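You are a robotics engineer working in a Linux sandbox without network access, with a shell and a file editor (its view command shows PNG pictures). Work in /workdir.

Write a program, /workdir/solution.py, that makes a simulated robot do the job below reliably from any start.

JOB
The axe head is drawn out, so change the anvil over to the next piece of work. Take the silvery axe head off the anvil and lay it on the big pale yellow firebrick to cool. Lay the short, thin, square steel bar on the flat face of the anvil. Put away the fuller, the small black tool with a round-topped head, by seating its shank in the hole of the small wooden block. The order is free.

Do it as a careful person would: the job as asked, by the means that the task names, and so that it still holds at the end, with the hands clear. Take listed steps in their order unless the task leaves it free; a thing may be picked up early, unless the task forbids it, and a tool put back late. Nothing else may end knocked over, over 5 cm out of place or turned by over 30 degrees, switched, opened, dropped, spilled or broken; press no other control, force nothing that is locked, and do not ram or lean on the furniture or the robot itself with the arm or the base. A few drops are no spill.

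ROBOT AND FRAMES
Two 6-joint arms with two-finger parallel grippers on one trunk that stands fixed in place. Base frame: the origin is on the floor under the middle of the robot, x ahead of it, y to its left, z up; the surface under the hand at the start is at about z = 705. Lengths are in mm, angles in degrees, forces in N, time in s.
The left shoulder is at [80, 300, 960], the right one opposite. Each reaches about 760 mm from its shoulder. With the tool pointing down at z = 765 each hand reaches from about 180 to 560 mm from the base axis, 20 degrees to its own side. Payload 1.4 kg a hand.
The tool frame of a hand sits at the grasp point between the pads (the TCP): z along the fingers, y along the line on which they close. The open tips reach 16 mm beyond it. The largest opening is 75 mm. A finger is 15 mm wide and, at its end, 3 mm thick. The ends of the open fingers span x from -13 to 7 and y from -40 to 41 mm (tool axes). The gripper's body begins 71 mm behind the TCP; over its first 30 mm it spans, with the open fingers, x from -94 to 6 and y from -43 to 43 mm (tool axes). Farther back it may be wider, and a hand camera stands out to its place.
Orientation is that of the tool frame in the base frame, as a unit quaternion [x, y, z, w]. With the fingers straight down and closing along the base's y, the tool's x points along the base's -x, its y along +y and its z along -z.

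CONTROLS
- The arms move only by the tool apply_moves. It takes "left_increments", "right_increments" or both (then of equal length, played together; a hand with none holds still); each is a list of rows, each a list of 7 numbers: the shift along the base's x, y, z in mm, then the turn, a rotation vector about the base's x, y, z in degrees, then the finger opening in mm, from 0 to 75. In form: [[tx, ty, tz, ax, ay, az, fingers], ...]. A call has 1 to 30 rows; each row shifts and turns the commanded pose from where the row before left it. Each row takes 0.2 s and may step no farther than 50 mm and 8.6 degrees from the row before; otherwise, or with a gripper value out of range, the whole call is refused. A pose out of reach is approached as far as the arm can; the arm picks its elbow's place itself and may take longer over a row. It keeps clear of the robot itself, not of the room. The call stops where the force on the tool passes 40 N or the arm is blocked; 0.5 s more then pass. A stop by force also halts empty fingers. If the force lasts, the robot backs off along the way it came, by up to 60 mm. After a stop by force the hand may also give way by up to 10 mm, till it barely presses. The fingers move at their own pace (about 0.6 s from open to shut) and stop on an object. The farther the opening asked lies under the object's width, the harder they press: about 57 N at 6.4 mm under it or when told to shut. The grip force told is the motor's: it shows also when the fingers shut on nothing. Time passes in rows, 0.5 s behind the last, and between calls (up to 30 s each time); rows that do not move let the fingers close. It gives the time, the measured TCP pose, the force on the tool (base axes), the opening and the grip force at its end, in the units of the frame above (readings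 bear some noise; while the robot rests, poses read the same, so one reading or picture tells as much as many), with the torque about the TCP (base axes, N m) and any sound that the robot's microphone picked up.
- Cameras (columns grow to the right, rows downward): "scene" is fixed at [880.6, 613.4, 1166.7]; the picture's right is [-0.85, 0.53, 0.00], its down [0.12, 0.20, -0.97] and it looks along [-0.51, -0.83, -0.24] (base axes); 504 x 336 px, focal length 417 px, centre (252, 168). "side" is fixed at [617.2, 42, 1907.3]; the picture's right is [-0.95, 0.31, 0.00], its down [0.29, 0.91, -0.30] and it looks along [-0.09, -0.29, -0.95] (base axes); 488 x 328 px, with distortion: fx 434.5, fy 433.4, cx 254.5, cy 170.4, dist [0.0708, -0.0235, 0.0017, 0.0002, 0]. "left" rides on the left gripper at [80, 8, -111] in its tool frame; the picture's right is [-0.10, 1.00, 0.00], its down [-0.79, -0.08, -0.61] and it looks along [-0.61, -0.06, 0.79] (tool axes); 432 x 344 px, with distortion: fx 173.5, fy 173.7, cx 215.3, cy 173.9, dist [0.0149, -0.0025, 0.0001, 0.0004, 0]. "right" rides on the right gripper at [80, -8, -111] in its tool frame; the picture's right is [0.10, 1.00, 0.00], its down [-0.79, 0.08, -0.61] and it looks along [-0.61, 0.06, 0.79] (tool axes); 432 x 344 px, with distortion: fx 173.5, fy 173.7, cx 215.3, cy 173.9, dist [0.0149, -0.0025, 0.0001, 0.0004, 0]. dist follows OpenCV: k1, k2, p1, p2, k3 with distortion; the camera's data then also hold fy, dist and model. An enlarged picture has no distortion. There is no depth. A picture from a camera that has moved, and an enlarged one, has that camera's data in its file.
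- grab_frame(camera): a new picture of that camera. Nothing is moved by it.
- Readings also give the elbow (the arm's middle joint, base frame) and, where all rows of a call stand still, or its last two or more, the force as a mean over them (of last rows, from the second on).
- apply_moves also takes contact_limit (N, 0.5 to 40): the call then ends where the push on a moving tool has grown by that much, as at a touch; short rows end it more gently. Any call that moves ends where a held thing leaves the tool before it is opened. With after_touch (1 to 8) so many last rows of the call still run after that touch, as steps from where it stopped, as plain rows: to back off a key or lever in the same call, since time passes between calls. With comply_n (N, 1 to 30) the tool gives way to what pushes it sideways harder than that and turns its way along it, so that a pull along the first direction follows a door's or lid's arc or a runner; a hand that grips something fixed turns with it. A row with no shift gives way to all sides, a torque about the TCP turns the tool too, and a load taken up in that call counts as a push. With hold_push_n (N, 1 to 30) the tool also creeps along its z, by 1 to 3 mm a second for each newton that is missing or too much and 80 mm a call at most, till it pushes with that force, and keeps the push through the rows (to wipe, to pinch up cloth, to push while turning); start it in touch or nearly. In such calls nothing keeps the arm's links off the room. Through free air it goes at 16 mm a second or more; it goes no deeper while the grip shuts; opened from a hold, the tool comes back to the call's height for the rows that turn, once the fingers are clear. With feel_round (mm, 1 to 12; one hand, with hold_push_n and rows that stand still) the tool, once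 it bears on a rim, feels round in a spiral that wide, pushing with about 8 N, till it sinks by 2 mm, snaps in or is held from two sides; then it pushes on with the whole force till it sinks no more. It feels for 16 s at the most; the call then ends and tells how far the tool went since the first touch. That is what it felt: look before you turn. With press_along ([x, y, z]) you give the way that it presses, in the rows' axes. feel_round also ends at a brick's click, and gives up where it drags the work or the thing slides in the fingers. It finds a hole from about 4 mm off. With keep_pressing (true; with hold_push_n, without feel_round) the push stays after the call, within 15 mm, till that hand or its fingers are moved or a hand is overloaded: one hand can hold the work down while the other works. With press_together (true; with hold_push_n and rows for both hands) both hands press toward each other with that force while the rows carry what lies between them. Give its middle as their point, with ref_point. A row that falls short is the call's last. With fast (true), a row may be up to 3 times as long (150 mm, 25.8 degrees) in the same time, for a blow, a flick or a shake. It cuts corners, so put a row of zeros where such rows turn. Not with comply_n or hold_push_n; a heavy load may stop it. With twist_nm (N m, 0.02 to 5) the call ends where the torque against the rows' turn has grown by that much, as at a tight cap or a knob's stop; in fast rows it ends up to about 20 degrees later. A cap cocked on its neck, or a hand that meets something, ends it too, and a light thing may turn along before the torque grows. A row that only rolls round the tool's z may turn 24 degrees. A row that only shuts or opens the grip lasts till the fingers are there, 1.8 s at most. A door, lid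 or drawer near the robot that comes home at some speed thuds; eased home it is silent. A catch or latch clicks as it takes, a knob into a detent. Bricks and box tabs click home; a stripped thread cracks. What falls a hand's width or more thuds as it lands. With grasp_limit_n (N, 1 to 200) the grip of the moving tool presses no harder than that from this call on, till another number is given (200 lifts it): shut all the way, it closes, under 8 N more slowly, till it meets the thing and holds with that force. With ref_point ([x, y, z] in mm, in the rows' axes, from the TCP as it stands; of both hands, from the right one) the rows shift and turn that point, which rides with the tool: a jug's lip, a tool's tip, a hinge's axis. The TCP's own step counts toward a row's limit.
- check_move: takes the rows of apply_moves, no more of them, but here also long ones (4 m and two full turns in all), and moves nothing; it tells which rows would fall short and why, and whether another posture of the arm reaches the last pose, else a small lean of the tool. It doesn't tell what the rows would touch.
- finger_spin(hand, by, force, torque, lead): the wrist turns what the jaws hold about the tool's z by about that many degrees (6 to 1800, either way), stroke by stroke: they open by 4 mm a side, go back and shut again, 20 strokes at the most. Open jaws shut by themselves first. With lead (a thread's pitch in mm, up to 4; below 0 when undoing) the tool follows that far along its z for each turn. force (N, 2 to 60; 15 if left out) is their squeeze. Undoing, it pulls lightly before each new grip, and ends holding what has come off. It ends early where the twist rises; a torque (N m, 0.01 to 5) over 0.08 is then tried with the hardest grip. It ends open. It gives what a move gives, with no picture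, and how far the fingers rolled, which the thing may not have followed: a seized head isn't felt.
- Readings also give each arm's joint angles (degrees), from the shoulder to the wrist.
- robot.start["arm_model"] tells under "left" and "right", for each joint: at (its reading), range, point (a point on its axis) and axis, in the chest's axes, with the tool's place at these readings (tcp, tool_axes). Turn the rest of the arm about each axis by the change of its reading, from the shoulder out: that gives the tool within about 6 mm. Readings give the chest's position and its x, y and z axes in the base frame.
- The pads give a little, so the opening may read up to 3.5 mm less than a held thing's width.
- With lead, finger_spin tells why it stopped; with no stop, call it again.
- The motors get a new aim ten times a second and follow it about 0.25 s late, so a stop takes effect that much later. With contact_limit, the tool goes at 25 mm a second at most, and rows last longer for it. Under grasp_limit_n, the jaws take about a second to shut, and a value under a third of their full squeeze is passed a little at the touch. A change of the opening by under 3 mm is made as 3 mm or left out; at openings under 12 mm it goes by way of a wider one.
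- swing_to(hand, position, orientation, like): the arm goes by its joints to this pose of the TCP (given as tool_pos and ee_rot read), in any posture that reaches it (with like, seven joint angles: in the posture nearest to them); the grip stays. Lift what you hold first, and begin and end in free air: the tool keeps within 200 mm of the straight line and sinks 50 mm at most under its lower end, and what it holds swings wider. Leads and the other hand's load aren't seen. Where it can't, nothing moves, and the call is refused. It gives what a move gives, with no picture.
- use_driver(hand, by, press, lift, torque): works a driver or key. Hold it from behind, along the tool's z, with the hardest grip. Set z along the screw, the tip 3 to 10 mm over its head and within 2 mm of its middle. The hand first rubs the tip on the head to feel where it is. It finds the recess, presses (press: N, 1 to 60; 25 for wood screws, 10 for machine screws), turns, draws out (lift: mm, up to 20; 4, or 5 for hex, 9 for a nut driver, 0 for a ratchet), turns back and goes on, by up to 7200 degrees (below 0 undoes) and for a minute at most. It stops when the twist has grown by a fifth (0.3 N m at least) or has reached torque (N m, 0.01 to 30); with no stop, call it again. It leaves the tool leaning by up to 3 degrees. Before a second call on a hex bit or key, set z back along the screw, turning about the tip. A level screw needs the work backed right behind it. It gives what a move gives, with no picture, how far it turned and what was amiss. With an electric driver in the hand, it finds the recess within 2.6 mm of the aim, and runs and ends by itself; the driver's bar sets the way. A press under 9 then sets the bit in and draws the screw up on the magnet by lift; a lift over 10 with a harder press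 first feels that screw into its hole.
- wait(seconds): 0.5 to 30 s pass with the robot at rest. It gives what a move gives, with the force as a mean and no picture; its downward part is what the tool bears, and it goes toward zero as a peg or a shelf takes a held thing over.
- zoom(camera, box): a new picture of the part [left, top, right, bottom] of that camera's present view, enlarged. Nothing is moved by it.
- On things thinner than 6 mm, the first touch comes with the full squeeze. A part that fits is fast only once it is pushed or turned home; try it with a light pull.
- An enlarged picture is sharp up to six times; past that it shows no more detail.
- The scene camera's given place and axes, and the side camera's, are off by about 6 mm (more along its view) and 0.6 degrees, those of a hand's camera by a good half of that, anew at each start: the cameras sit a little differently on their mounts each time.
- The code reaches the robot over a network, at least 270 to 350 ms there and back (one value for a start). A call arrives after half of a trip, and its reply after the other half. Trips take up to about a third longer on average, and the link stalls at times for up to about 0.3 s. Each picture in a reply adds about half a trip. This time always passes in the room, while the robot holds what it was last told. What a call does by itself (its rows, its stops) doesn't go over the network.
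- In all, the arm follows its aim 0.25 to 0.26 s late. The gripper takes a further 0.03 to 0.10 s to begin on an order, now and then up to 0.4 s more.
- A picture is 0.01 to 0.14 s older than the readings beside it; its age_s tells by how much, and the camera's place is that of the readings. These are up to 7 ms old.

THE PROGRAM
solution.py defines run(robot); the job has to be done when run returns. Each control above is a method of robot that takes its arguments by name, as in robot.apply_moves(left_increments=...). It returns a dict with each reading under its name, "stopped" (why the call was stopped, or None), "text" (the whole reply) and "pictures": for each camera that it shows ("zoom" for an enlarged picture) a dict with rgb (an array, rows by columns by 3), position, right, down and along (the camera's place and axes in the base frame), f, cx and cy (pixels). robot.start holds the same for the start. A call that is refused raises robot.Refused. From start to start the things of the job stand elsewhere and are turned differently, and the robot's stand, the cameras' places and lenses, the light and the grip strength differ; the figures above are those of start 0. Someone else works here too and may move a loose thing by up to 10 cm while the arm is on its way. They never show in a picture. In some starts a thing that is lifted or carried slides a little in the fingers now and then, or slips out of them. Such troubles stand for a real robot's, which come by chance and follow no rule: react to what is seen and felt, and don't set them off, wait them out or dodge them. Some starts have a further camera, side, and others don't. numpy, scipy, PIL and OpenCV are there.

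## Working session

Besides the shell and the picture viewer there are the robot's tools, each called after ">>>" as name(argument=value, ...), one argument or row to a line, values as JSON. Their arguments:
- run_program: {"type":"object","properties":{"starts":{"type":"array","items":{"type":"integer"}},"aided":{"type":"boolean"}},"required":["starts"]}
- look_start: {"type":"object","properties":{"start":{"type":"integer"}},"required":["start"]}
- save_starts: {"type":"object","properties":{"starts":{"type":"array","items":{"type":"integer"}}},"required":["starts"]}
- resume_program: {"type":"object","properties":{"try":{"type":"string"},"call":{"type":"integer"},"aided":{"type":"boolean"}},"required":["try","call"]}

Start 0 reads:
time_s: 0.0
left_tool_pos: [397.4, 299.6, 885.9]
left_ee_rot: [0.005, 1.0, 0.003, 0.001]
left_contact_force: [-0.7, 0.1, 0.7]
left_wrist_torque: [0.03, -0.02, -0.01]
left_finger_gap: 75.0
left_gripper_force: 0.1
left_joint angles: [0.3, 26.7, 0.0, 93.1, 60.2, 90.4, -0.3]
left_elbow: [199.0, 299.0, 1196.1]
right_tool_pos: [158.2, -538.7, 884.7]
right_ee_rot: [0.001, 1.0, 0.002, -0.007]
right_contact_force: [0.4, 0.8, -0.1]
right_wrist_torque: [0.0, -0.01, 0.01]
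right_finger_gap: 75.0
right_gripper_force: 0.1
right_joint angles: [-58.9, 6.1, 0.0, 120.5, 53.9, 90.5, -58.8]
right_elbow: [84.9, -341.1, 1222.9]
chest position: [-0.1, -0.0, 960.1]
chest axes: [[1.0, 0.0, 0.0], [0.0, 1.0, 0.0], [0.0, 0.0, 1.0]]
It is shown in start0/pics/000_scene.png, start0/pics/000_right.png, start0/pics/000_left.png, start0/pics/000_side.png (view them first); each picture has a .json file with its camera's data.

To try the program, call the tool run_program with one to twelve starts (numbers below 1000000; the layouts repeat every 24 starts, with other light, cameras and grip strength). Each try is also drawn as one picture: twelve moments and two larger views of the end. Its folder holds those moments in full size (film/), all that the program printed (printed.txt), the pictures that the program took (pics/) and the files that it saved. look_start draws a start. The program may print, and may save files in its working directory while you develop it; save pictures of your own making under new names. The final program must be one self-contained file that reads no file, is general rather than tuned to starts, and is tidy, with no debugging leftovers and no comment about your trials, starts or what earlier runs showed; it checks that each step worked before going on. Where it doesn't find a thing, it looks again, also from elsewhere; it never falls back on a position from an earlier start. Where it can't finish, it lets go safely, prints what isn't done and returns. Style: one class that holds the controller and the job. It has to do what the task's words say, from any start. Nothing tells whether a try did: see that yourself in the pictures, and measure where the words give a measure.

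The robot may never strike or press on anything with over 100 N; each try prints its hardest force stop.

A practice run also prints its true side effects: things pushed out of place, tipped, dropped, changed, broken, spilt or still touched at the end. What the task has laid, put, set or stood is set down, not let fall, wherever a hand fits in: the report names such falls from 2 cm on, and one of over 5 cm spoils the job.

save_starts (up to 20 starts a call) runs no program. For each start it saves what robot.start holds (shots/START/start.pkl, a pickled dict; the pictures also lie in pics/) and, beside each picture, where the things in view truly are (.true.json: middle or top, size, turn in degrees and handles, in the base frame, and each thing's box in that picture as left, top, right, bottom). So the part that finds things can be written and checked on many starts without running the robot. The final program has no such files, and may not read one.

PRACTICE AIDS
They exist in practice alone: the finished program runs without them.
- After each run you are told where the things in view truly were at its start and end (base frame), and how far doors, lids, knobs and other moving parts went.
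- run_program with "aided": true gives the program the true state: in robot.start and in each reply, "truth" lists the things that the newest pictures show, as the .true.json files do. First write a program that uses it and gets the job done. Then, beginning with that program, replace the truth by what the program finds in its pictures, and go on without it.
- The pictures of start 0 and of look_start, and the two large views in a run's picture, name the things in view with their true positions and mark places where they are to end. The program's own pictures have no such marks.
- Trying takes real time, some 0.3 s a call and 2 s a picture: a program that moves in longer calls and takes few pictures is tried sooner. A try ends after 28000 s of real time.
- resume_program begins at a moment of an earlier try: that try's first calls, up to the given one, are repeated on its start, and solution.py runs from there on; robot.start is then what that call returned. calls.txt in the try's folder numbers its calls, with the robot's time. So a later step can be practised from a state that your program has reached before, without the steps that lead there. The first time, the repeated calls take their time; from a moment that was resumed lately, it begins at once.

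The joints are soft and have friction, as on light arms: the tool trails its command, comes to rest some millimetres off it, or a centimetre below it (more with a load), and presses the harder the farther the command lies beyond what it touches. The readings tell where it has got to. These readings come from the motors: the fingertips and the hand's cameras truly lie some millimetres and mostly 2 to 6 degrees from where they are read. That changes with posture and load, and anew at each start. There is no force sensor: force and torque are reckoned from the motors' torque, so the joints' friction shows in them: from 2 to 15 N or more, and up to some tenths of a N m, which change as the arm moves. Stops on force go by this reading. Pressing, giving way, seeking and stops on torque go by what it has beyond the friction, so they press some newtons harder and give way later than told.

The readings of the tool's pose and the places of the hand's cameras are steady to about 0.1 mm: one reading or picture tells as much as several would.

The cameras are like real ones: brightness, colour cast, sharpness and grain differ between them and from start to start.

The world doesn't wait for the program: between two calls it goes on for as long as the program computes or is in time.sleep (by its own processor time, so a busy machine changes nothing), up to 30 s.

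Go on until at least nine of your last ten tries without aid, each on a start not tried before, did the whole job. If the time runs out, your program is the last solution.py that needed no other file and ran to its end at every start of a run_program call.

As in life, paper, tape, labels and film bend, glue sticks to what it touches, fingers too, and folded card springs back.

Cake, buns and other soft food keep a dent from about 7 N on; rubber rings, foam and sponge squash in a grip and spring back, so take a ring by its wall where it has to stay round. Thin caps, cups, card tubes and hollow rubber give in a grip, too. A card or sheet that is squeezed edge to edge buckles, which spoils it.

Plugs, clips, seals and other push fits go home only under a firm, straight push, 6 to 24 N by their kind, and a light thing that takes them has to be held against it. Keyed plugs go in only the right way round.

```bash
cd /workdir; ls -laR . | head -50; cat start0/pics/*.json | head -150; nproc; python3 -V; pip list 2>/dev/null
```

```text
.:
total 16
drwxr-xr-x  4 agent agent 4096 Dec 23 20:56 .
drwxr-xr-x 22 root  root  4096 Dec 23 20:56 ..
drwxr-xr-x  2 agent agent 4096 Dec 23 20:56 pics
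drwxr-xr-x  3 agent agent 4096 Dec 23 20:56 start0

./pics:
total 8
drwxr-xr-x 2 agent agent 4096 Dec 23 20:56 .
drwxr-xr-x 4 agent agent 4096 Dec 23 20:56 ..

./start0:
total 12
drwxr-xr-x 3 agent agent 4096 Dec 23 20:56 .
drwxr-xr-x 4 agent agent 4096 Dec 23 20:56 ..
drwxr-xr-x 2 agent agent 4096 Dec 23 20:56 pics

./start0/pics:
total 968
drwxr-xr-x 2 agent agent   4096 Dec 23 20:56 .
drwxr-xr-x 3 agent agent   4096 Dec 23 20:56 ..
-rw-r--r-- 1 agent agent    273 Jan  1  1970 000_left.json
-rw-r--r-- 1 agent agent 216392 Jan  1  1970 000_left.png
-rw-r--r-- 1 agent agent    272 Jan  1  1970 000_right.json
-rw-r--r-- 1 agent agent 201594 Jan  1  1970 000_right.png
-rw-r--r-- 1 agent agent    196 Jan  1  1970 000_scene.json
-rw-r--r-- 1 agent agent 267295 Jan  1  1970 000_scene.png
-rw-r--r-- 1 agent agent    270 Jan  1  1970 000_side.json
-rw-r--r-- 1 agent agent 270659 Jan  1  1970 000_side.png
{"position": [317.9, 307.3, 997.2], "right": [0.108, 0.9942, 0.0082], "down": [0.7851, -0.0903, 0.6128], "along": [0.6099, -0.0597, -0.7902], "f": 173.5, "cx": 215.3, "cy": 173.9, "fy": 173.7, "dist": [0.0149, -0.0025, 0.0001, 0.0004, 0], "model": "radial", "age_s": 0.043}{"position": [79.1, -546.7, 997.3], "right": [-0.0954, 0.9955, 0.006], "down": [0.7949, 0.0725, 0.6025], "along": [0.5993, 0.0622, -0.7981], "f": 173.5, "cx": 215.3, "cy": 173.9, "fy": 173.7, "dist": [0.0149, -0.0025, 0.0001, 0.0004, 0], "model": "radial", "age_s": 0.043}{"position": [880.6, 613.4, 1166.7], "right": [-0.8501, 0.5266, 0.0], "down": [0.1247, 0.2013, -0.9715], "along": [-0.5117, -0.8259, -0.2369], "f": 417.0, "cx": 252.0, "cy": 168.0, "age_s": 0.062}{"position": [617.2, 42.0, 1907.3], "right": [-0.9515, 0.3076, 0.0], "down": [0.2935, 0.9077, -0.3], "along": [-0.0923, -0.2855, -0.9539], "f": 434.5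, "cx": 254.5, "cy": 170.4, "fy": 433.4, "dist": [0.0708, -0.0235, 0.0017, 0.0002, 0], "model": "radial", "age_s": 0.057}2
Python 3.13.15
```

View /workdir/start0/pics/000_scene.png

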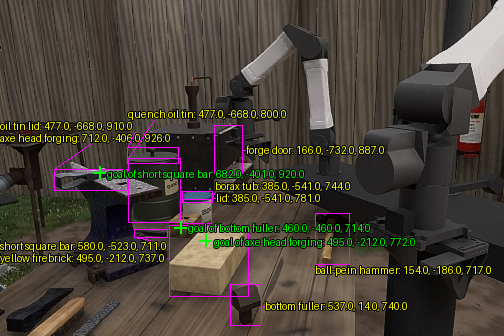

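View /workdir/start0/pics/000_right.png

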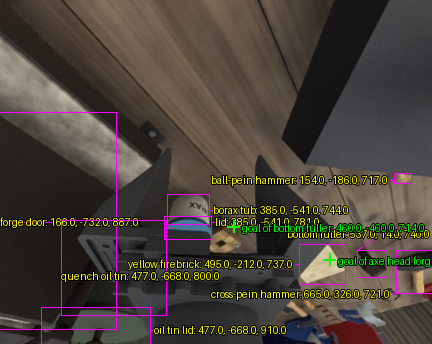

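View /workdir/start0/pics/000_left.png

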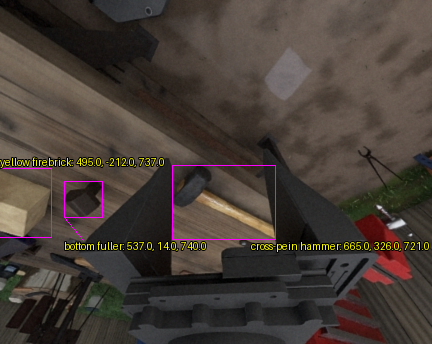

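View /workdir/start0/pics/000_side.png

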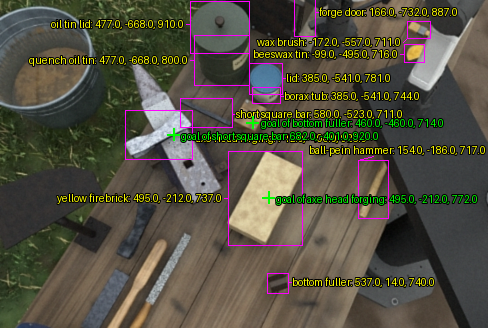

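>>> save_starts(
  starts=[0,1,2,3,4,5,6,7,8,9,10,11,12,13,14,15,16,17,18,19],
)

```text
shots/0: start.pkl, pics/000_scene.true.json, pics/000_right.true.json, pics/000_left.true.json, pics/000_side.true.json
shots/1: start.pkl, pics/000_scene.true.json, pics/000_right.true.json, pics/000_left.true.json, pics/000_side.true.json
shots/2: start.pkl, pics/000_scene.true.json, pics/000_right.true.json, pics/000_left.true.json, pics/000_side.true.json
shots/3: start.pkl, pics/000_scene.true.json, pics/000_right.true.json, pics/000_left.true.json, pics/000_side.true.json
shots/4: start.pkl, pics/000_scene.true.json, pics/000_right.true.json, pics/000_left.true.json, pics/000_side.true.json
shots/5: start.pkl, pics/000_scene.true.json, pics/000_right.true.json, pics/000_left.true.json, pics/000_side.true.json
shots/6: start.pkl, pics/000_scene.true.json, pics/000_right.true.json, pics/000_left.true.json, pics/000_side.true.json
shots/7: start.pkl, pics/000_scene.true.json, pics/000_right.true.json, pics/000_left.true.json, pics/000_side.true.json
shots/8: start.pkl, pics/000_scene.true.json, pics/000_right.true.json, pics/000_left.true.json, pics/000_side.true.json
shots/9: start.pkl, pics/000_scene.true.json, pics/000_right.true.json, pics/000_left.true.json, pics/000_side.true.json
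shots/10: start.pkl, pics/000_scene.true.json, pics/000_right.true.json, pics/000_left.true.json, pics/000_side.true.json
shots/11: start.pkl, pics/000_scene.true.json, pics/000_right.true.json, pics/000_left.true.json, pics/000_side.true.json
shots/12: start.pkl, pics/000_scene.true.json, pics/000_right.true.json, pics/000_left.true.json, pics/000_side.true.json
shots/13: start.pkl, pics/000_scene.true.json, pics/000_right.true.json, pics/000_left.true.json, pics/000_side.true.json
shots/14: start.pkl, pics/000_scene.true.json, pics/000_right.true.json, pics/000_left.true.json, pics/000_side.true.json
shots/15: start.pkl, pics/000_scene.true.json, pics/000_right.true.json, pics/000_left.true.json, pics/000_side.true.json
shots/16: start.pkl, pics/000_scene.true.json, pics/000_right.true.json, pics/000_left.true.json, pics/000_side.true.json
shots/17: start.pkl, pics/000_scene.true.json, pics/000_right.true.json, pics/000_left.true.json, pics/000_side.true.json
shots/18: start.pkl, pics/000_scene.true.json, pics/000_right.true.json, pics/000_left.true.json, pics/000_side.true.json
shots/19: start.pkl, pics/000_scene.true.json, pics/000_right.true.json, pics/000_left.true.json, pics/000_side.true.json
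```

>>> save_starts(
  starts=[20,21,22,23,24,25,26,27,28,29,30,31,32,33,34,35,36,37,38,39],
)

```text
shots/20: start.pkl, pics/000_scene.true.json, pics/000_right.true.json, pics/000_left.true.json, pics/000_side.true.json
shots/21: start.pkl, pics/000_scene.true.json, pics/000_right.true.json, pics/000_left.true.json, pics/000_side.true.json
shots/22: start.pkl, pics/000_scene.true.json, pics/000_right.true.json, pics/000_left.true.json, pics/000_side.true.json
shots/23: start.pkl, pics/000_scene.true.json, pics/000_right.true.json, pics/000_left.true.json, pics/000_side.true.json
shots/24: start.pkl, pics/000_scene.true.json, pics/000_right.true.json, pics/000_left.true.json, pics/000_side.true.json
shots/25: start.pkl, pics/000_scene.true.json, pics/000_right.true.json, pics/000_left.true.json, pics/000_side.true.json
shots/26: start.pkl, pics/000_scene.true.json, pics/000_right.true.json, pics/000_left.true.json, pics/000_side.true.json
shots/27: start.pkl, pics/000_scene.true.json, pics/000_right.true.json, pics/000_left.true.json, pics/000_side.true.json
shots/28: start.pkl, pics/000_scene.true.json, pics/000_right.true.json, pics/000_left.true.json, pics/000_side.true.json
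shots/29: start.pkl, pics/000_scene.true.json, pics/000_right.true.json, pics/000_left.true.json, pics/000_side.true.json
shots/30: start.pkl, pics/000_scene.true.json, pics/000_right.true.json, pics/000_left.true.json, pics/000_side.true.json
shots/31: start.pkl, pics/000_scene.true.json, pics/000_right.true.json, pics/000_left.true.json, pics/000_side.true.json
shots/32: start.pkl, pics/000_scene.true.json, pics/000_right.true.json, pics/000_left.true.json, pics/000_side.true.json
shots/33: start.pkl, pics/000_scene.true.json, pics/000_right.true.json, pics/000_left.true.json, pics/000_side.true.json
shots/34: start.pkl, pics/000_scene.true.json, pics/000_right.true.json, pics/000_left.true.json, pics/000_side.true.json
shots/35: start.pkl, pics/000_scene.true.json, pics/000_right.true.json, pics/000_left.true.json, pics/000_side.true.json
shots/36: start.pkl, pics/000_scene.true.json, pics/000_right.true.json, pics/000_left.true.json, pics/000_side.true.json
shots/37: start.pkl, pics/000_scene.true.json, pics/000_right.true.json, pics/000_left.true.json, pics/000_side.true.json
shots/38: start.pkl, pics/000_scene.true.json, pics/000_right.true.json, pics/000_left.true.json, pics/000_side.true.json
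shots/39: start.pkl, pics/000_scene.true.json, pics/000_right.true.json, pics/000_left.true.json, pics/000_side.true.json
```

```bash
cd /workdir; cat > lib0.py <<'E'
import pickle, json, glob, numpy as np, cv2
def load(i): return pickle.load(open(f'shots/{i}/start.pkl','rb'))
def pics(s): return s['pictures'] if 'pictures' in s else {k:s[k] for k in ('scene','side','left','right') if k in s}
def truth(i):
    T={}
    for f in glob.glob(f'shots/{i}/pics/*.true.json'):
        for t in json.load(open(f))['things']: T[t['name']]=t
    return T
E
python3 -c "
from lib0 import *
for i in range(40):
    s=load(i);T=truth(i)
    print(i,list(pics(s)),'L',s['left_tool_pos'],'R',s['right_tool_pos'], s['chest position'])
    for n in ['axe head forging','yellow firebrick','short square bar','anvil face','bottom fuller','hole in the wooden block']:
        t=T.get(n)
        if t: print('    ',n[:12].ljust(12),t.get('centre',t.get('top')),t['size'],t['yaw'],t.get('tilt'),t.get('foot_top_z'))
        else: print('    ',n,'---')
" > tab.txt; head -170 tab.txt
```

```text
0 ['scene', 'right', 'left', 'side'] L [397.4, 299.6, 885.9] R [158.2, -538.7, 884.7] [-0.1, -0.0, 960.1]
     axe head for [712.0, -406.0, 926.0] [164.0, 63.0, 32.0] -169.0 0 [910.0, 943.0]
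     yellow fireb [495.0, -212.0, 737.0] [230.0, 114.0, 64.0] -135.0 0 [705.0, 769.0]
     short square [580.0, -523.0, 711.0] [170.0, 12.0, 12.0] -45.0 0 [705.0, 717.0]
     anvil face   [682.0, -401.0, 920.0] [166.0, 66.0] -79.0 None None
     bottom fulle [537.0, 14.0, 740.0] [40.0, 44.0, 70.0] -90.0 0 [705.0, 775.0]
     hole in the  [460.0, -460.0, 714.0] [21.0, 21.0] -135.0 None None
1 ['scene', 'right', 'left', 'side'] L [397.8, 301.3, 885.6] R [399.8, -300.9, 884.9] [-0.1, -0.0, 960.2]
     axe head for [712.0, -335.0, 926.0] [164.0, 63.0, 32.0] -169.0 0 [910.0, 943.0]
     yellow fireb [495.0, -141.0, 737.0] [230.0, 114.0, 64.0] -135.0 0 [705.0, 769.0]
     short square [580.0, -453.0, 711.0] [170.0, 12.0, 12.0] -45.0 0 [705.0, 717.0]
     anvil face   [682.0, -331.0, 920.0] [166.0, 66.0] -79.0 None None
     bottom fulle [537.0, 85.0, 740.0] [40.0, 44.0, 70.0] -90.0 0 [705.0, 775.0]
     hole in the  [460.0, -389.0, 714.0] [21.0, 21.0] -135.0 None None
2 ['scene', 'right', 'left', 'side'] L [398.6, 302.6, 885.3] R [158.4, -539.4, 884.3] [0.0, 0.0, 960.0]
     axe head for [712.0, -406.0, 926.0] [164.0, 63.0, 32.0] -169.0 0 [910.0, 943.0]
     yellow fireb [495.0, -212.0, 737.0] [230.0, 114.0, 64.0] -135.0 0 [705.0, 769.0]
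     short square [580.0, -523.0, 711.0] [170.0, 12.0, 12.0] -45.0 0 [705.0, 717.0]
     anvil face   [682.0, -401.0, 920.0] [166.0, 66.0] -79.0 None None
     bottom fulle [537.0, 14.0, 740.0] [40.0, 44.0, 70.0] -90.0 0 [705.0, 775.0]
     hole in the  [460.0, -460.0, 714.0] [21.0, 21.0] -135.0 None None
3 ['scene', 'right', 'left', 'side'] L [398.0, 299.5, 885.8] R [393.7, -299.2, 885.0] [0.0, -0.1, 959.9]
     axe head for [712.0, -335.0, 926.0] [164.0, 63.0, 32.0] -169.0 0 [910.0, 943.0]
     yellow fireb [495.0, -141.0, 737.0] [230.0, 114.0, 64.0] -135.0 0 [705.0, 769.0]
     short square [580.0, -453.0, 711.0] [170.0, 12.0, 12.0] -45.0 0 [705.0, 717.0]
     anvil face   [682.0, -331.0, 920.0] [166.0, 66.0] -79.0 None None
     bottom fulle [537.0, 85.0, 740.0] [40.0, 44.0, 70.0] -90.0 0 [705.0, 775.0]
     hole in the  [460.0, -389.0, 714.0] [21.0, 21.0] -135.0 None None
4 ['scene', 'right', 'left', 'side'] L [398.0, 300.6, 885.7] R [396.6, -302.9, 884.7] [0.2, 0.0, 960.1]
     axe head for [712.0, -406.0, 926.0] [164.0, 63.0, 32.0] -169.0 0 [910.0, 943.0]
     yellow fireb [495.0, -212.0, 737.0] [230.0, 114.0, 64.0] -135.0 0 [705.0, 769.0]
     short square [580.0, -523.0, 711.0] [170.0, 12.0, 12.0] -45.0 0 [705.0, 717.0]
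     anvil face   [682.0, -401.0, 920.0] [166.0, 66.0] -79.0 None None
     bottom fulle [537.0, 14.0, 740.0] [40.0, 44.0, 70.0] -90.0 0 [705.0, 775.0]
     hole in the  [460.0, -460.0, 714.0] [21.0, 21.0] -135.0 None None
5 ['scene', 'right', 'left', 'side'] L [397.7, 297.2, 885.8] R [398.4, -299.7, 884.6] [0.3, 0.0, 959.8]
     axe head for [748.0, -370.0, 926.0] [164.0, 63.0, 32.0] -169.0 0 [910.0, 943.0]
     yellow fireb [530.0, -177.0, 737.0] [230.0, 114.0, 64.0] -135.0 0 [705.0, 769.0]
     short square [615.0, -488.0, 711.0] [170.0, 12.0, 12.0] -45.0 0 [705.0, 717.0]
     anvil face   [717.0, -366.0, 920.0] [166.0, 66.0] -79.0 None None
     bottom fulle [573.0, 49.0, 740.0] [40.0, 44.0, 70.0] -90.0 0 [705.0, 775.0]
     hole in the  [495.0, -424.0, 714.0] [21.0, 21.0] -135.0 None None
6 ['scene', 'right', 'left', 'side'] L [397.3, 300.5, 885.7] R [398.0, -300.1, 884.6] [-0.0, 0.1, 960.0]
     axe head for [712.0, -335.0, 926.0] [164.0, 63.0, 32.0] -169.0 0 [910.0, 943.0]
     yellow fireb [495.0, -141.0, 737.0] [230.0, 114.0, 64.0] -135.0 0 [705.0, 769.0]
     short square [580.0, -453.0, 711.0] [170.0, 12.0, 12.0] -45.0 0 [705.0, 717.0]
     anvil face   [682.0, -331.0, 920.0] [166.0, 66.0] -79.0 None None
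     bottom fulle [537.0, 85.0, 740.0] [40.0, 44.0, 70.0] -90.0 0 [705.0, 775.0]
     hole in the  [460.0, -389.0, 714.0] [21.0, 21.0] -135.0 None None
7 ['scene', 'right', 'left', 'side'] L [397.7, 300.0, 884.9] R [395.4, -300.0, 884.5] [0.1, -0.2, 960.0]
     axe head for [712.0, -406.0, 926.0] [164.0, 63.0, 32.0] -169.0 0 [910.0, 943.0]
     yellow fireb [495.0, -212.0, 737.0] [230.0, 114.0, 64.0] -135.0 0 [705.0, 769.0]
     short square [580.0, -523.0, 711.0] [170.0, 12.0, 12.0] -45.0 0 [705.0, 717.0]
     anvil face   [682.0, -401.0, 920.0] [166.0, 66.0] -79.0 None None
     bottom fulle [537.0, 14.0, 740.0] [40.0, 44.0, 70.0] -90.0 0 [705.0, 775.0]
     hole in the  [460.0, -460.0, 714.0] [21.0, 21.0] -135.0 None None
8 ['scene', 'right', 'left', 'side'] L [398.2, 299.8, 885.4] R [393.6, -300.4, 884.4] [-0.0, -0.1, 959.9]
     axe head for [712.0, -335.0, 926.0] [164.0, 63.0, 32.0] -169.0 0 [910.0, 943.0]
     yellow fireb [495.0, -141.0, 737.0] [230.0, 114.0, 64.0] -135.0 0 [705.0, 769.0]
     short square [580.0, -453.0, 711.0] [170.0, 12.0, 12.0] -45.0 0 [705.0, 717.0]
     anvil face   [682.0, -331.0, 920.0] [166.0, 66.0] -79.0 None None
     bottom fulle [537.0, 85.0, 740.0] [40.0, 44.0, 70.0] -90.0 0 [705.0, 775.0]
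     hole in the  [460.0, -389.0, 714.0] [21.0, 21.0] -135.0 None None
9 ['scene', 'right', 'left', 'side'] L [395.5, 299.2, 887.6] R [399.1, -302.7, 884.5] [0.2, -0.1, 960.1]
     axe head for [712.0, -335.0, 926.0] [164.0, 63.0, 32.0] -169.0 0 [910.0, 943.0]
     yellow fireb [495.0, -141.0, 737.0] [230.0, 114.0, 64.0] -135.0 0 [705.0, 769.0]
     short square [580.0, -453.0, 711.0] [170.0, 12.0, 12.0] -45.0 0 [705.0, 717.0]
     anvil face   [682.0, -331.0, 920.0] [166.0, 66.0] -79.0 None None
     bottom fulle [537.0, 85.0, 740.0] [40.0, 44.0, 70.0] -90.0 0 [705.0, 775.0]
     hole in the  [460.0, -389.0, 714.0] [21.0, 21.0] -135.0 None None
10 ['scene', 'right', 'left', 'side'] L [394.0, 300.2, 888.4] R [398.2, -300.2, 884.6] [0.1, -0.1, 960.0]
     axe head for [712.0, -335.0, 926.0] [164.0, 63.0, 32.0] -169.0 0 [910.0, 943.0]
     yellow fireb [495.0, -141.0, 737.0] [230.0, 114.0, 64.0] -135.0 0 [705.0, 769.0]
     short square [580.0, -453.0, 711.0] [170.0, 12.0, 12.0] -45.0 0 [705.0, 717.0]
     anvil face   [682.0, -331.0, 920.0] [166.0, 66.0] -79.0 None None
     bottom fulle [537.0, 85.0, 740.0] [40.0, 44.0, 70.0] -90.0 0 [705.0, 775.0]
     hole in the  [460.0, -389.0, 714.0] [21.0, 21.0] -135.0 None None
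11 ['scene', 'right', 'left', 'side'] L [399.1, 299.7, 884.5] R [159.1, -538.0, 883.2] [-0.2, 0.1, 960.0]
     axe head for [712.0, -406.0, 926.0] [164.0, 63.0, 32.0] -169.0 0 [910.0, 943.0]
     yellow fireb [495.0, -212.0, 737.0] [230.0, 114.0, 64.0] -135.0 0 [705.0, 769.0]
     short square [580.0, -523.0, 711.0] [170.0, 12.0, 12.0] -45.0 0 [705.0, 717.0]
     anvil face   [682.0, -401.0, 920.0] [166.0, 66.0] -79.0 None None
     bottom fulle [537.0, 14.0, 740.0] [40.0, 44.0, 70.0] -90.0 0 [705.0, 775.0]
     hole in the  [460.0, -460.0, 714.0] [21.0, 21.0] -135.0 None None
12 ['scene', 'right', 'left', 'side'] L [397.7, 300.7, 885.1] R [158.0, -537.7, 883.8] [0.1, -0.2, 959.9]
     axe head for [712.0, -406.0, 926.0] [164.0, 63.0, 32.0] -169.0 0 [910.0, 943.0]
     yellow fireb [495.0, -212.0, 737.0] [230.0, 114.0, 64.0] -135.0 0 [705.0, 769.0]
     short square [580.0, -523.0, 711.0] [170.0, 12.0, 12.0] -45.0 0 [705.0, 717.0]
     anvil face   [682.0, -401.0, 920.0] [166.0, 66.0] -79.0 None None
     bottom fulle [537.0, 14.0, 740.0] [40.0, 44.0, 70.0] -90.0 0 [705.0, 775.0]
     hole in the  [460.0, -460.0, 714.0] [21.0, 21.0] -135.0 None None
13 ['scene', 'right', 'left', 'side'] L [395.3, 300.2, 888.7] R [397.3, -299.1, 884.8] [-0.2, -0.1, 960.0]
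     axe head for [712.0, -335.0, 926.0] [164.0, 63.0, 32.0] -169.0 0 [910.0, 943.0]
     yellow fireb [495.0, -141.0, 737.0] [230.0, 114.0, 64.0] -135.0 0 [705.0, 769.0]
     short square [580.0, -453.0, 711.0] [170.0, 12.0, 12.0] -45.0 0 [705.0, 717.0]
     anvil face   [682.0, -331.0, 920.0] [166.0, 66.0] -79.0 None None
     bottom fulle [537.0, 85.0, 740.0] [40.0, 44.0, 70.0] -90.0 0 [705.0, 775.0]
     hole in the  [460.0, -389.0, 714.0] [21.0, 21.0] -135.0 None None
14 ['scene', 'right', 'left', 'side'] L [393.6, 301.3, 888.0] R [399.6, -299.9, 885.0] [-0.1, -0.0, 960.0]
     axe head for [748.0, -370.0, 926.0] [164.0, 63.0, 32.0] -169.0 0 [910.0, 943.0]
     yellow fireb [530.0, -177.0, 737.0] [230.0, 114.0, 64.0] -135.0 0 [705.0, 769.0]
     short square [615.0, -488.0, 711.0] [170.0, 12.0, 12.0] -45.0 0 [705.0, 717.0]
     anvil face   [717.0, -366.0, 920.0] [166.0, 66.0] -79.0 None None
     bottom fulle [573.0, 49.0, 740.0] [40.0, 44.0, 70.0] -90.0 0 [705.0, 775.0]
     hole in the  [495.0, -424.0, 714.0] [21.0, 21.0] -135.0 None None
15 ['scene', 'right', 'left', 'side'] L [398.1, 300.5, 885.5] R [397.4, -303.2, 884.6] [0.0, -0.0, 960.0]
     axe head for [712.0, -335.0, 926.0] [164.0, 63.0, 32.0] -169.0 0 [910.0, 943.0]
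     yellow fireb [495.0, -141.0, 737.0] [230.0, 114.0, 64.0] -135.0 0 [705.0, 769.0]
     short square [580.0, -453.0, 711.0] [170.0, 12.0, 12.0] -45.0 0 [705.0, 717.0]
     anvil face   [682.0, -331.0, 920.0] [166.0, 66.0] -79.0 None None
     bottom fulle [537.0, 85.0, 740.0] [40.0, 44.0, 70.0] -90.0 0 [705.0, 775.0]
     hole in the  [460.0, -389.0, 714.0] [21.0, 21.0] -135.0 None None
16 ['scene', 'right', 'left', 'side'] L [397.1, 300.0, 885.5] R [397.1, -298.1, 885.0] [0.2, -0.2, 960.1]
     axe head for [712.0, -335.0, 926.0] [164.0, 63.0, 32.0] -169.0 0 [910.0, 943.0]
     yellow fireb [495.0, -141.0, 737.0] [230.0, 114.0, 64.0] -135.0 0 [705.0, 769.0]
     short square [580.0, -453.0, 711.0] [170.0, 12.0, 12.0] -45.0 0 [705.0, 717.0]
     anvil face   [682.0, -331.0, 920.0] [166.0, 66.0] -79.0 None None
     bottom fulle [537.0, 85.0, 740.0] [40.0, 44.0, 70.0] -90.0 0 [705.0, 775.0]
     hole in the  [460.0, -389.0, 714.0] [21.0, 21.0] -135.0 None None
17 ['scene', 'right', 'left', 'side'] L [397.9, 302.9, 890.0] R [396.9, -300.6, 883.1] [-0.2, -0.2, 960.1]
     axe head for [712.0, -335.0, 926.0] [164.0, 63.0, 32.0] -169.0 0 [910.0, 943.0]
     yellow fireb [495.0, -141.0, 737.0] [230.0, 114.0, 64.0] -135.0 0 [705.0, 769.0]
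     short square [580.0, -453.0, 711.0] [170.0, 12.0, 12.0] -45.0 0 [705.0, 717.0]
     anvil face   [682.0, -331.0, 920.0] [166.0, 66.0] -79.0 None None
     bottom fulle [537.0, 85.0, 740.0] [40.0, 44.0, 70.0] -90.0 0 [705.0, 775.0]
     hole in the  [460.0, -389.0, 714.0] [21.0, 21.0] -135.0 None None
18 ['scene', 'right', 'left', 'side'] L [399.8, 299.8, 886.0] R [398.4, -300.2, 885.2] [0.0, -0.1, 960.0]
     axe head for [712.0, -335.0, 926.0] [164.0, 63.0, 32.0] -169.0 0 [910.0, 943.0]
     yellow fireb [495.0, -141.0, 737.0] [230.0, 114.0, 64.0] -135.0 0 [705.0, 769.0]
     short square [580.0, -453.0, 711.0] [170.0, 12.0, 12.0] -45.0 0 [705.0, 717.0]
     anvil face   [682.0, -331.0, 920.0] [166.0, 66.0] -79.0 None None
     bottom fulle [537.0, 85.0, 740.0] [40.0, 44.0, 70.0] -90.0 0 [705.0, 775.0]
     hole in the  [460.0, -389.0, 714.0] [21.0, 21.0] -135.0 None None
19 ['scene', 'right', 'left', 'side'] L [395.8, 300.6, 887.6] R [396.3, -303.0, 884.6] [-0.2, 0.0, 959.8]
     axe head for [712.0, -406.0, 926.0] [164.0, 63.0, 32.0] -169.0 0 [910.0, 943.0]
     yellow fireb [495.0, -212.0, 737.0] [230.0, 114.0, 64.0] -135.0 0 [705.0, 769.0]
     short square [580.0, -523.0, 711.0] [170.0, 12.0, 12.0] -45.0 0 [705.0, 717.0]
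     anvil face   [682.0, -401.0, 920.0] [166.0, 66.0] -79.0 None None
     bottom fulle [537.0, 14.0, 740.0] [40.0, 44.0, 70.0] -90.0 0 [705.0, 775.0]
     hole in the  [460.0, -460.0, 714.0] [21.0, 21.0] -135.0 None None
20 ['scene', 'right', 'left', 'side'] L [396.6, 297.5, 885.7] R [158.6, -538.8, 884.7] [-0.1, 0.0, 959.9]
     axe head for [712.0, -406.0, 926.0] [164.0, 63.0, 32.0] -169.0 0 [910.0, 943.0]
     yellow fireb [495.0, -212.0, 737.0] [230.0, 114.0, 64.0] -135.0 0 [705.0, 769.0]
     short square [580.0, -523.0, 711.0] [170.0, 12.0, 12.0] -45.0 0 [705.0, 717.0]
     anvil face   [682.0, -401.0, 920.0] [166.0, 66.0] -79.0 None None
     bottom fulle [537.0, 14.0, 740.0] [40.0, 44.0, 70.0] -90.0 0 [705.0, 775.0]
     hole in the  [460.0, -460.0, 714.0] [21.0, 21.0] -135.0 None None
21 ['scene', 'right', 'left', 'side'] L [397.1, 300.0, 885.9] R [399.2, -299.1, 885.2] [0.0, 0.1, 960.1]
     axe head for [712.0, -335.0, 926.0] [164.0, 63.0, 32.0] -169.0 0 [910.0, 943.0]
     yellow fireb [495.0, -141.0, 737.0] [230.0, 114.0, 64.0] -135.0 0 [705.0, 769.0]
     short square [580.0, -453.0, 711.0] [170.0, 12.0, 12.0] -45.0 0 [705.0, 717.0]
     anvil face   [682.0, -331.0, 920.0] [166.0, 66.0] -79.0 None None
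     bottom fulle [537.0, 85.0, 740.0] [40.0, 44.0, 70.0] -90.0 0 [705.0, 775.0]
     hole in the  [460.0, -389.0, 714.0] [21.0, 21.0] -135.0 None None
22 ['scene', 'right', 'left', 'side'] L [399.8, 300.0, 885.3] R [397.6, -298.2, 884.7] [0.0, 0.1, 959.9]
     axe head for [712.0, -335.0, 926.0] [164.0, 63.0, 32.0] -169.0 0 [910.0, 943.0]
     yellow fireb [495.0, -141.0, 737.0] [230.0, 114.0, 64.0] -135.0 0 [705.0, 769.0]
     short square [580.0, -453.0, 711.0] [170.0, 12.0, 12.0] -45.0 0 [705.0, 717.0]
     anvil face   [682.0, -331.0, 920.0] [166.0, 66.0] -79.0 None None
     bottom fulle [537.0, 85.0, 740.0] [40.0, 44.0, 70.0] -90.0 0 [705.0, 775.0]
     hole in the  [460.0, -389.0, 714.0] [21.0, 21.0] -135.0 None None
23 ['scene', 'right', 'left', 'side'] L [397.8, 300.0, 885.7] R [397.9, -299.2, 884.8] [0.0, -0.0, 960.1]
     axe head for [712.0, -335.0, 926.0] [164.0, 63.0, 32.0] -169.0 0 [910.0, 943.0]
     yellow fireb [495.0, -141.0, 737.0] [230.0, 114.0, 64.0] -135.0 0 [705.0, 769.0]
     short square [580.0, -453.0, 711.0] [170.0, 12.0, 12.0] -45.0 0 [705.0, 717.0]
     anvil face   [682.0, -331.0, 920.0] [166.0, 66.0] -79.0 None None
     bottom fulle [537.0, 85.0, 740.0] [40.0, 44.0, 70.0] -90.0 0 [705.0, 775.0]
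     hole in the  [460.0, -389.0, 714.0] [21.0, 21.0] -135.0 None None
24 ['scene', 'right', 'left', 'side'] L [397.3, 297.6, 885.2] R [157.7, -538.6, 884.2] [0.1, -0.0, 960.0]
     axe head for [712.0, -406.0, 926.0] [164.0, 63.0, 32.0] -169.0 0 [910.0, 943.0]
```

```bash
cd /workdir; python3 -c "
from lib0 import *
for cam in ['scene','side']:
  for b in range(2):
    ims=[]
    for i in range(12*b,12*b+12):
        im=cv2.resize(cv2.cvtColor(pics(load(i))[cam]['rgb'],cv2.COLOR_RGB2BGR),(504,336))
        cv2.putText(im,str(i),(5,20),0,0.7,(0,255,255),2); ims.append(im)
    cv2.imwrite(f'pics/m_{cam}{b}.png',np.vstack([np.hstack(ims[r*3:r*3+3]) for r in range(4)]))
"
```

```text
(no output)
```

View /workdir/pics/m_scene0.png

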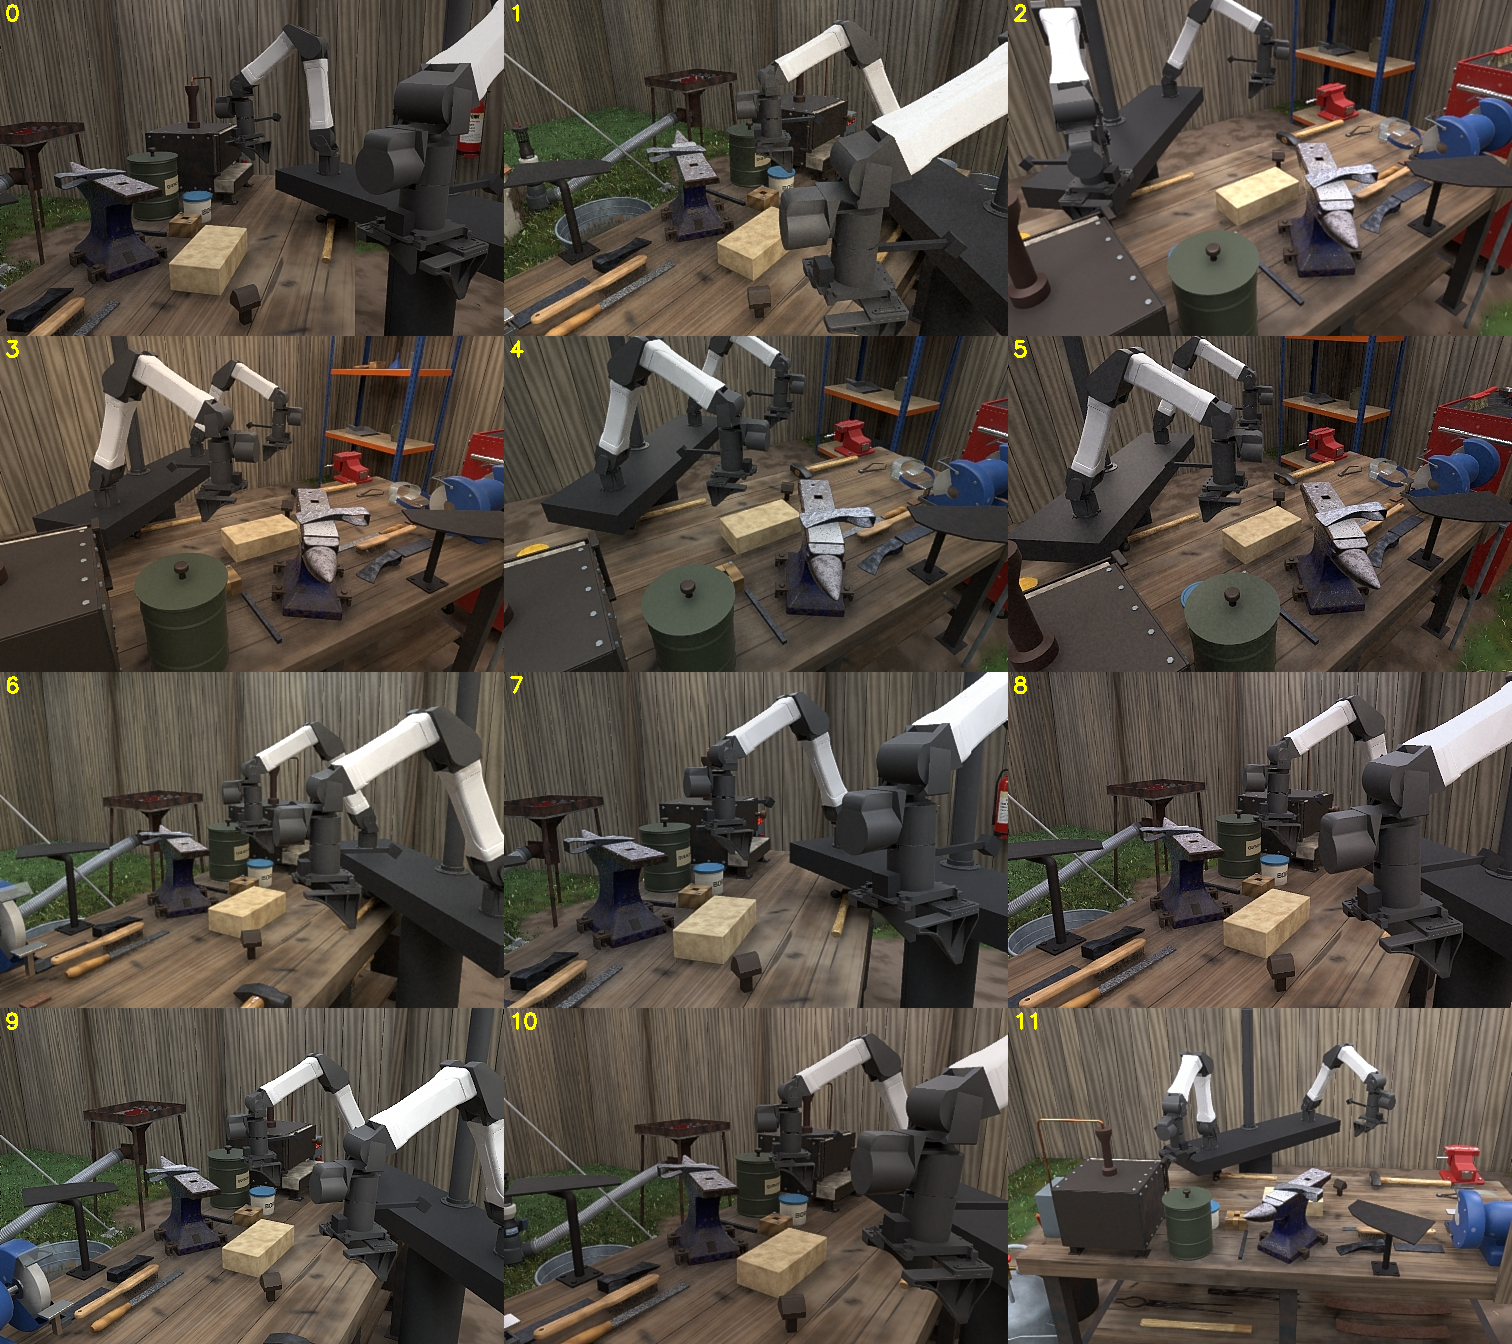

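View /workdir/pics/m_side0.png

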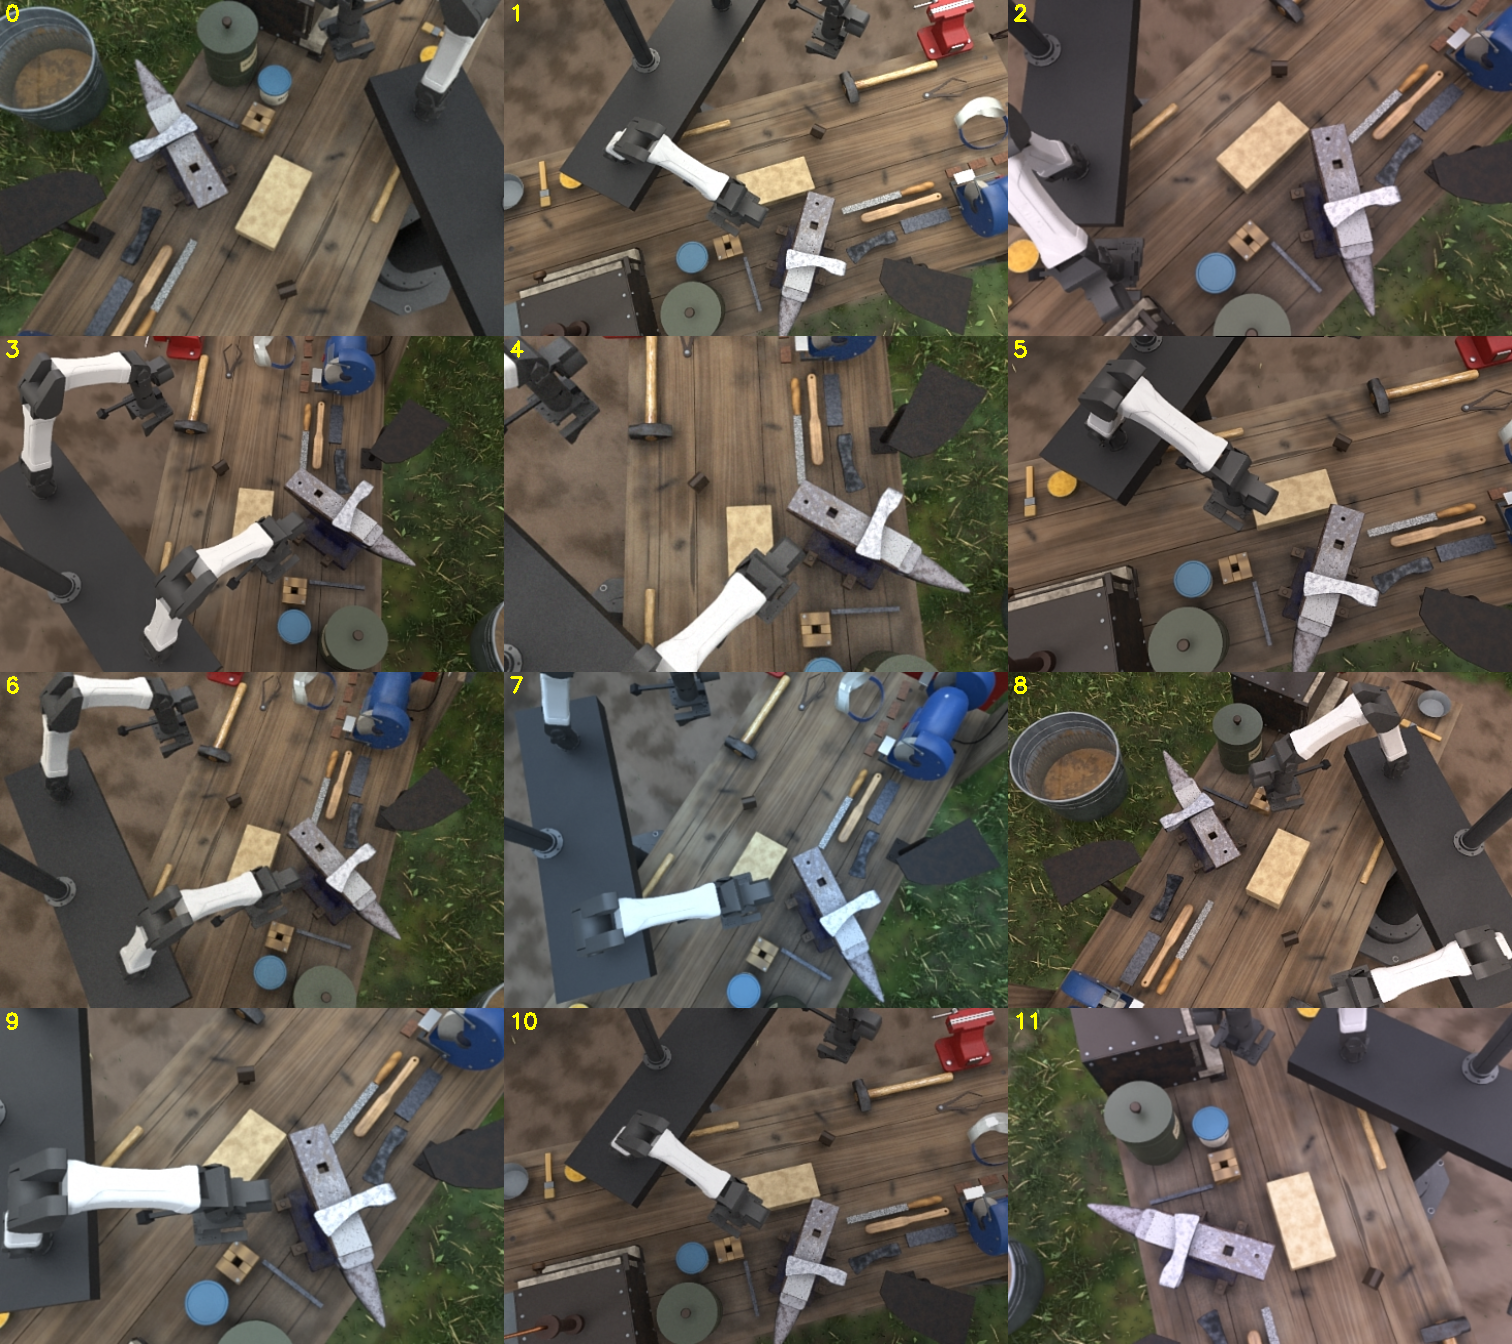

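```bash
cd /workdir; python3 -c "
from lib0 import *
for i in range(40):
    s=load(i);T=truth(i);P=pics(s)
    print(i,len(P),[ (np.round(P[c]['position']).astype(int).tolist(),P[c]['f'],P[c]['rgb'].shape[:2]) for c in ('scene','side') if c in P],P['right']['f'],P['right']['rgb'].shape[:2], T['yellow firebrick']['centre'], s['right_tool_pos'][0])
"
```

```text
0 4 [([881, 613, 1167], 417.0, (336, 504)), ([617, 42, 1907], 434.5, (328, 488))] 173.5 (344, 432) [495.0, -212.0, 737.0] 158.2
1 4 [([615, 700, 1294], 380.1, (336, 504)), ([635, -472, 2192], 447.0, (328, 488))] 173.5 (344, 432) [495.0, -141.0, 737.0] 399.8
2 4 [([611, -1150, 1364], 375.2, (336, 504)), ([512, -580, 1915], 450.8, (328, 488))] 173.5 (344, 432) [495.0, -212.0, 737.0] 158.4
3 4 [([724, -998, 1234], 310.7, (336, 504)), ([189, -563, 2141], 450.8, (328, 488))] 173.5 (344, 432) [495.0, -141.0, 737.0] 393.7
4 4 [([691, -1030, 1343], 327.5, (336, 504)), ([391, -354, 1905], 444.1, (328, 488))] 173.5 (344, 432) [495.0, -212.0, 737.0] 396.6
5 4 [([591, -1038, 1317], 330.0, (336, 504)), ([656, -512, 1833], 393.5, (328, 488))] 173.5 (344, 432) [530.0, -177.0, 737.0] 398.4
6 4 [([742, 1067, 1210], 461.6, (336, 504)), ([326, -560, 2168], 450.8, (328, 488))] 173.5 (344, 432) [495.0, -141.0, 737.0] 398.0
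7 4 [([858, 676, 1151], 440.6, (336, 504)), ([496, -376, 1905], 359.9, (328, 488))] 173.5 (344, 432) [495.0, -212.0, 737.0] 395.4
8 4 [([738, 707, 1165], 398.6, (336, 504)), ([678, 302, 2142], 450.8, (328, 488))] 173.5 (344, 432) [495.0, -141.0, 737.0] 393.6
9 4 [([843, 1011, 1322], 461.6, (336, 504)), ([506, -489, 1829], 450.8, (328, 488))] 173.5 (344, 432) [495.0, -141.0, 737.0] 399.1
10 4 [([718, 716, 1153], 399.2, (336, 504)), ([648, -468, 2192], 450.8, (328, 488))] 173.5 (344, 432) [495.0, -141.0, 737.0] 398.2
11 4 [([1654, -1330, 1566], 461.6, (336, 504)), ([726, -166, 1920], 450.8, (328, 488))] 173.5 (344, 432) [495.0, -212.0, 737.0] 159.1
12 4 [([1528, -936, 1288], 461.6, (336, 504)), ([572, -230, 1959], 450.8, (328, 488))] 173.5 (344, 432) [495.0, -212.0, 737.0] 158.0
13 4 [([519, -1014, 1291], 328.4, (336, 504)), ([380, -405, 1853], 450.8, (328, 488))] 173.5 (344, 432) [495.0, -141.0, 737.0] 397.3
14 4 [([728, 695, 1266], 402.4, (336, 504)), ([632, -164, 1905], 340.4, (328, 488))] 173.5 (344, 432) [530.0, -177.0, 737.0] 399.6
15 4 [([617, -1019, 1243], 316.2, (336, 504)), ([412, -287, 1882], 450.8, (328, 488))] 173.5 (344, 432) [495.0, -141.0, 737.0] 397.4
16 4 [([674, 716, 1201], 392.8, (336, 504)), ([428, -276, 1884], 450.8, (328, 488))] 173.5 (344, 432) [495.0, -141.0, 737.0] 397.1
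17 4 [([906, 630, 1204], 403.7, (336, 504)), ([539, -208, 1891], 319.9, (328, 488))] 173.5 (344, 432) [495.0, -141.0, 737.0] 396.9
18 4 [([640, -988, 1318], 325.6, (336, 504)), ([472, -338, 1874], 411.9, (328, 488))] 173.5 (344, 432) [495.0, -141.0, 737.0] 398.4
19 4 [([798, 680, 1234], 427.1, (336, 504)), ([565, -363, 1904], 309.0, (328, 488))] 173.5 (344, 432) [495.0, -212.0, 737.0] 396.3
20 4 [([838, 629, 1183], 412.5, (336, 504)), ([352, -195, 1968], 450.8, (328, 488))] 173.5 (344, 432) [495.0, -212.0, 737.0] 158.6
21 4 [([1416, -1429, 1492], 461.6, (336, 504)), ([416, -372, 1865], 450.8, (328, 488))] 173.5 (344, 432) [495.0, -141.0, 737.0] 399.2
22 4 [([980, 958, 1325], 461.6, (336, 504)), ([331, -329, 1865], 450.8, (328, 488))] 173.5 (344, 432) [495.0, -141.0, 737.0] 397.6
23 4 [([692, -1309, 1449], 461.6, (336, 504)), ([462, -467, 1838], 450.8, (328, 488))] 173.5 (344, 432) [495.0, -141.0, 737.0] 397.9
24 4 [([607, -1466, 1517], 461.6, (336, 504)), ([526, -323, 1962], 333.2, (328, 488))] 173.5 (344, 432) [495.0, -212.0, 737.0] 157.7
25 4 [([794, -943, 1316], 323.1, (336, 504)), ([444, -284, 1885], 450.8, (328, 488))] 173.5 (344, 432) [495.0, -141.0, 737.0] 399.4
26 4 [([730, -1068, 1201], 304.1, (336, 504)), ([351, -213, 1916], 433.7, (328, 488))] 173.5 (344, 432) [495.0, -212.0, 737.0] 397.1
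27 4 [([614, 745, 1113], 409.7, (336, 504)), ([358, -448, 1837], 450.8, (328, 488))] 173.5 (344, 432) [495.0, -141.0, 737.0] 393.9
28 4 [([668, 724, 1196], 427.8, (336, 504)), ([756, -418, 1852], 406.9, (328, 488))] 173.5 (344, 432) [495.0, -212.0, 737.0] 396.7
29 4 [([749, 694, 1247], 404.5, (336, 504)), ([793, -467, 2193], 450.8, (328, 488))] 173.5 (344, 432) [530.0, -177.0, 737.0] 398.5
30 4 [([786, 685, 1207], 396.3, (336, 504)), ([518, -292, 1883], 351.9, (328, 488))] 173.5 (344, 432) [495.0, -141.0, 737.0] 398.3
31 4 [([880, 654, 1193], 433.2, (336, 504)), ([164, -277, 1864], 450.8, (328, 488))] 173.5 (344, 432) [495.0, -212.0, 737.0] 396.1
32 4 [([888, 1010, 1278], 461.6, (336, 504)), ([534, -488, 2197], 450.8, (328, 488))] 173.5 (344, 432) [495.0, -141.0, 737.0] 393.7
33 4 [([674, -995, 1282], 318.5, (336, 504)), ([583, -273, 1880], 334.0, (328, 488))] 173.5 (344, 432) [495.0, -141.0, 737.0] 399.0
34 4 [([890, 648, 1147], 405.8, (336, 504)), ([476, -266, 1887], 450.8, (328, 488))] 173.5 (344, 432) [495.0, -141.0, 737.0] 398.2
35 4 [([756, 994, 1376], 461.6, (336, 504)), ([258, 2, 1929], 274.2, (328, 488))] 173.5 (344, 432) [495.0, -212.0, 737.0] 159.5
36 4 [([558, 658, 1380], 399.5, (336, 504)), ([570, -297, 1960], 338.5, (328, 488))] 173.5 (344, 432) [495.0, -212.0, 737.0] 158.1
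37 4 [([767, -981, 1242], 310.6, (336, 504)), ([484, -235, 1890], 450.8, (328, 488))] 173.5 (344, 432) [495.0, -141.0, 737.0] 396.7
38 4 [([560, 732, 1251], 405.0, (336, 504)), ([758, -132, 1877], 450.8, (328, 488))] 173.5 (344, 432) [530.0, -177.0, 737.0] 399.8
39 4 [([581, -1000, 1311], 327.2, (336, 504)), ([710, -254, 1857], 390.0, (328, 488))] 173.5 (344, 432) [495.0, -141.0, 737.0] 397.5
```

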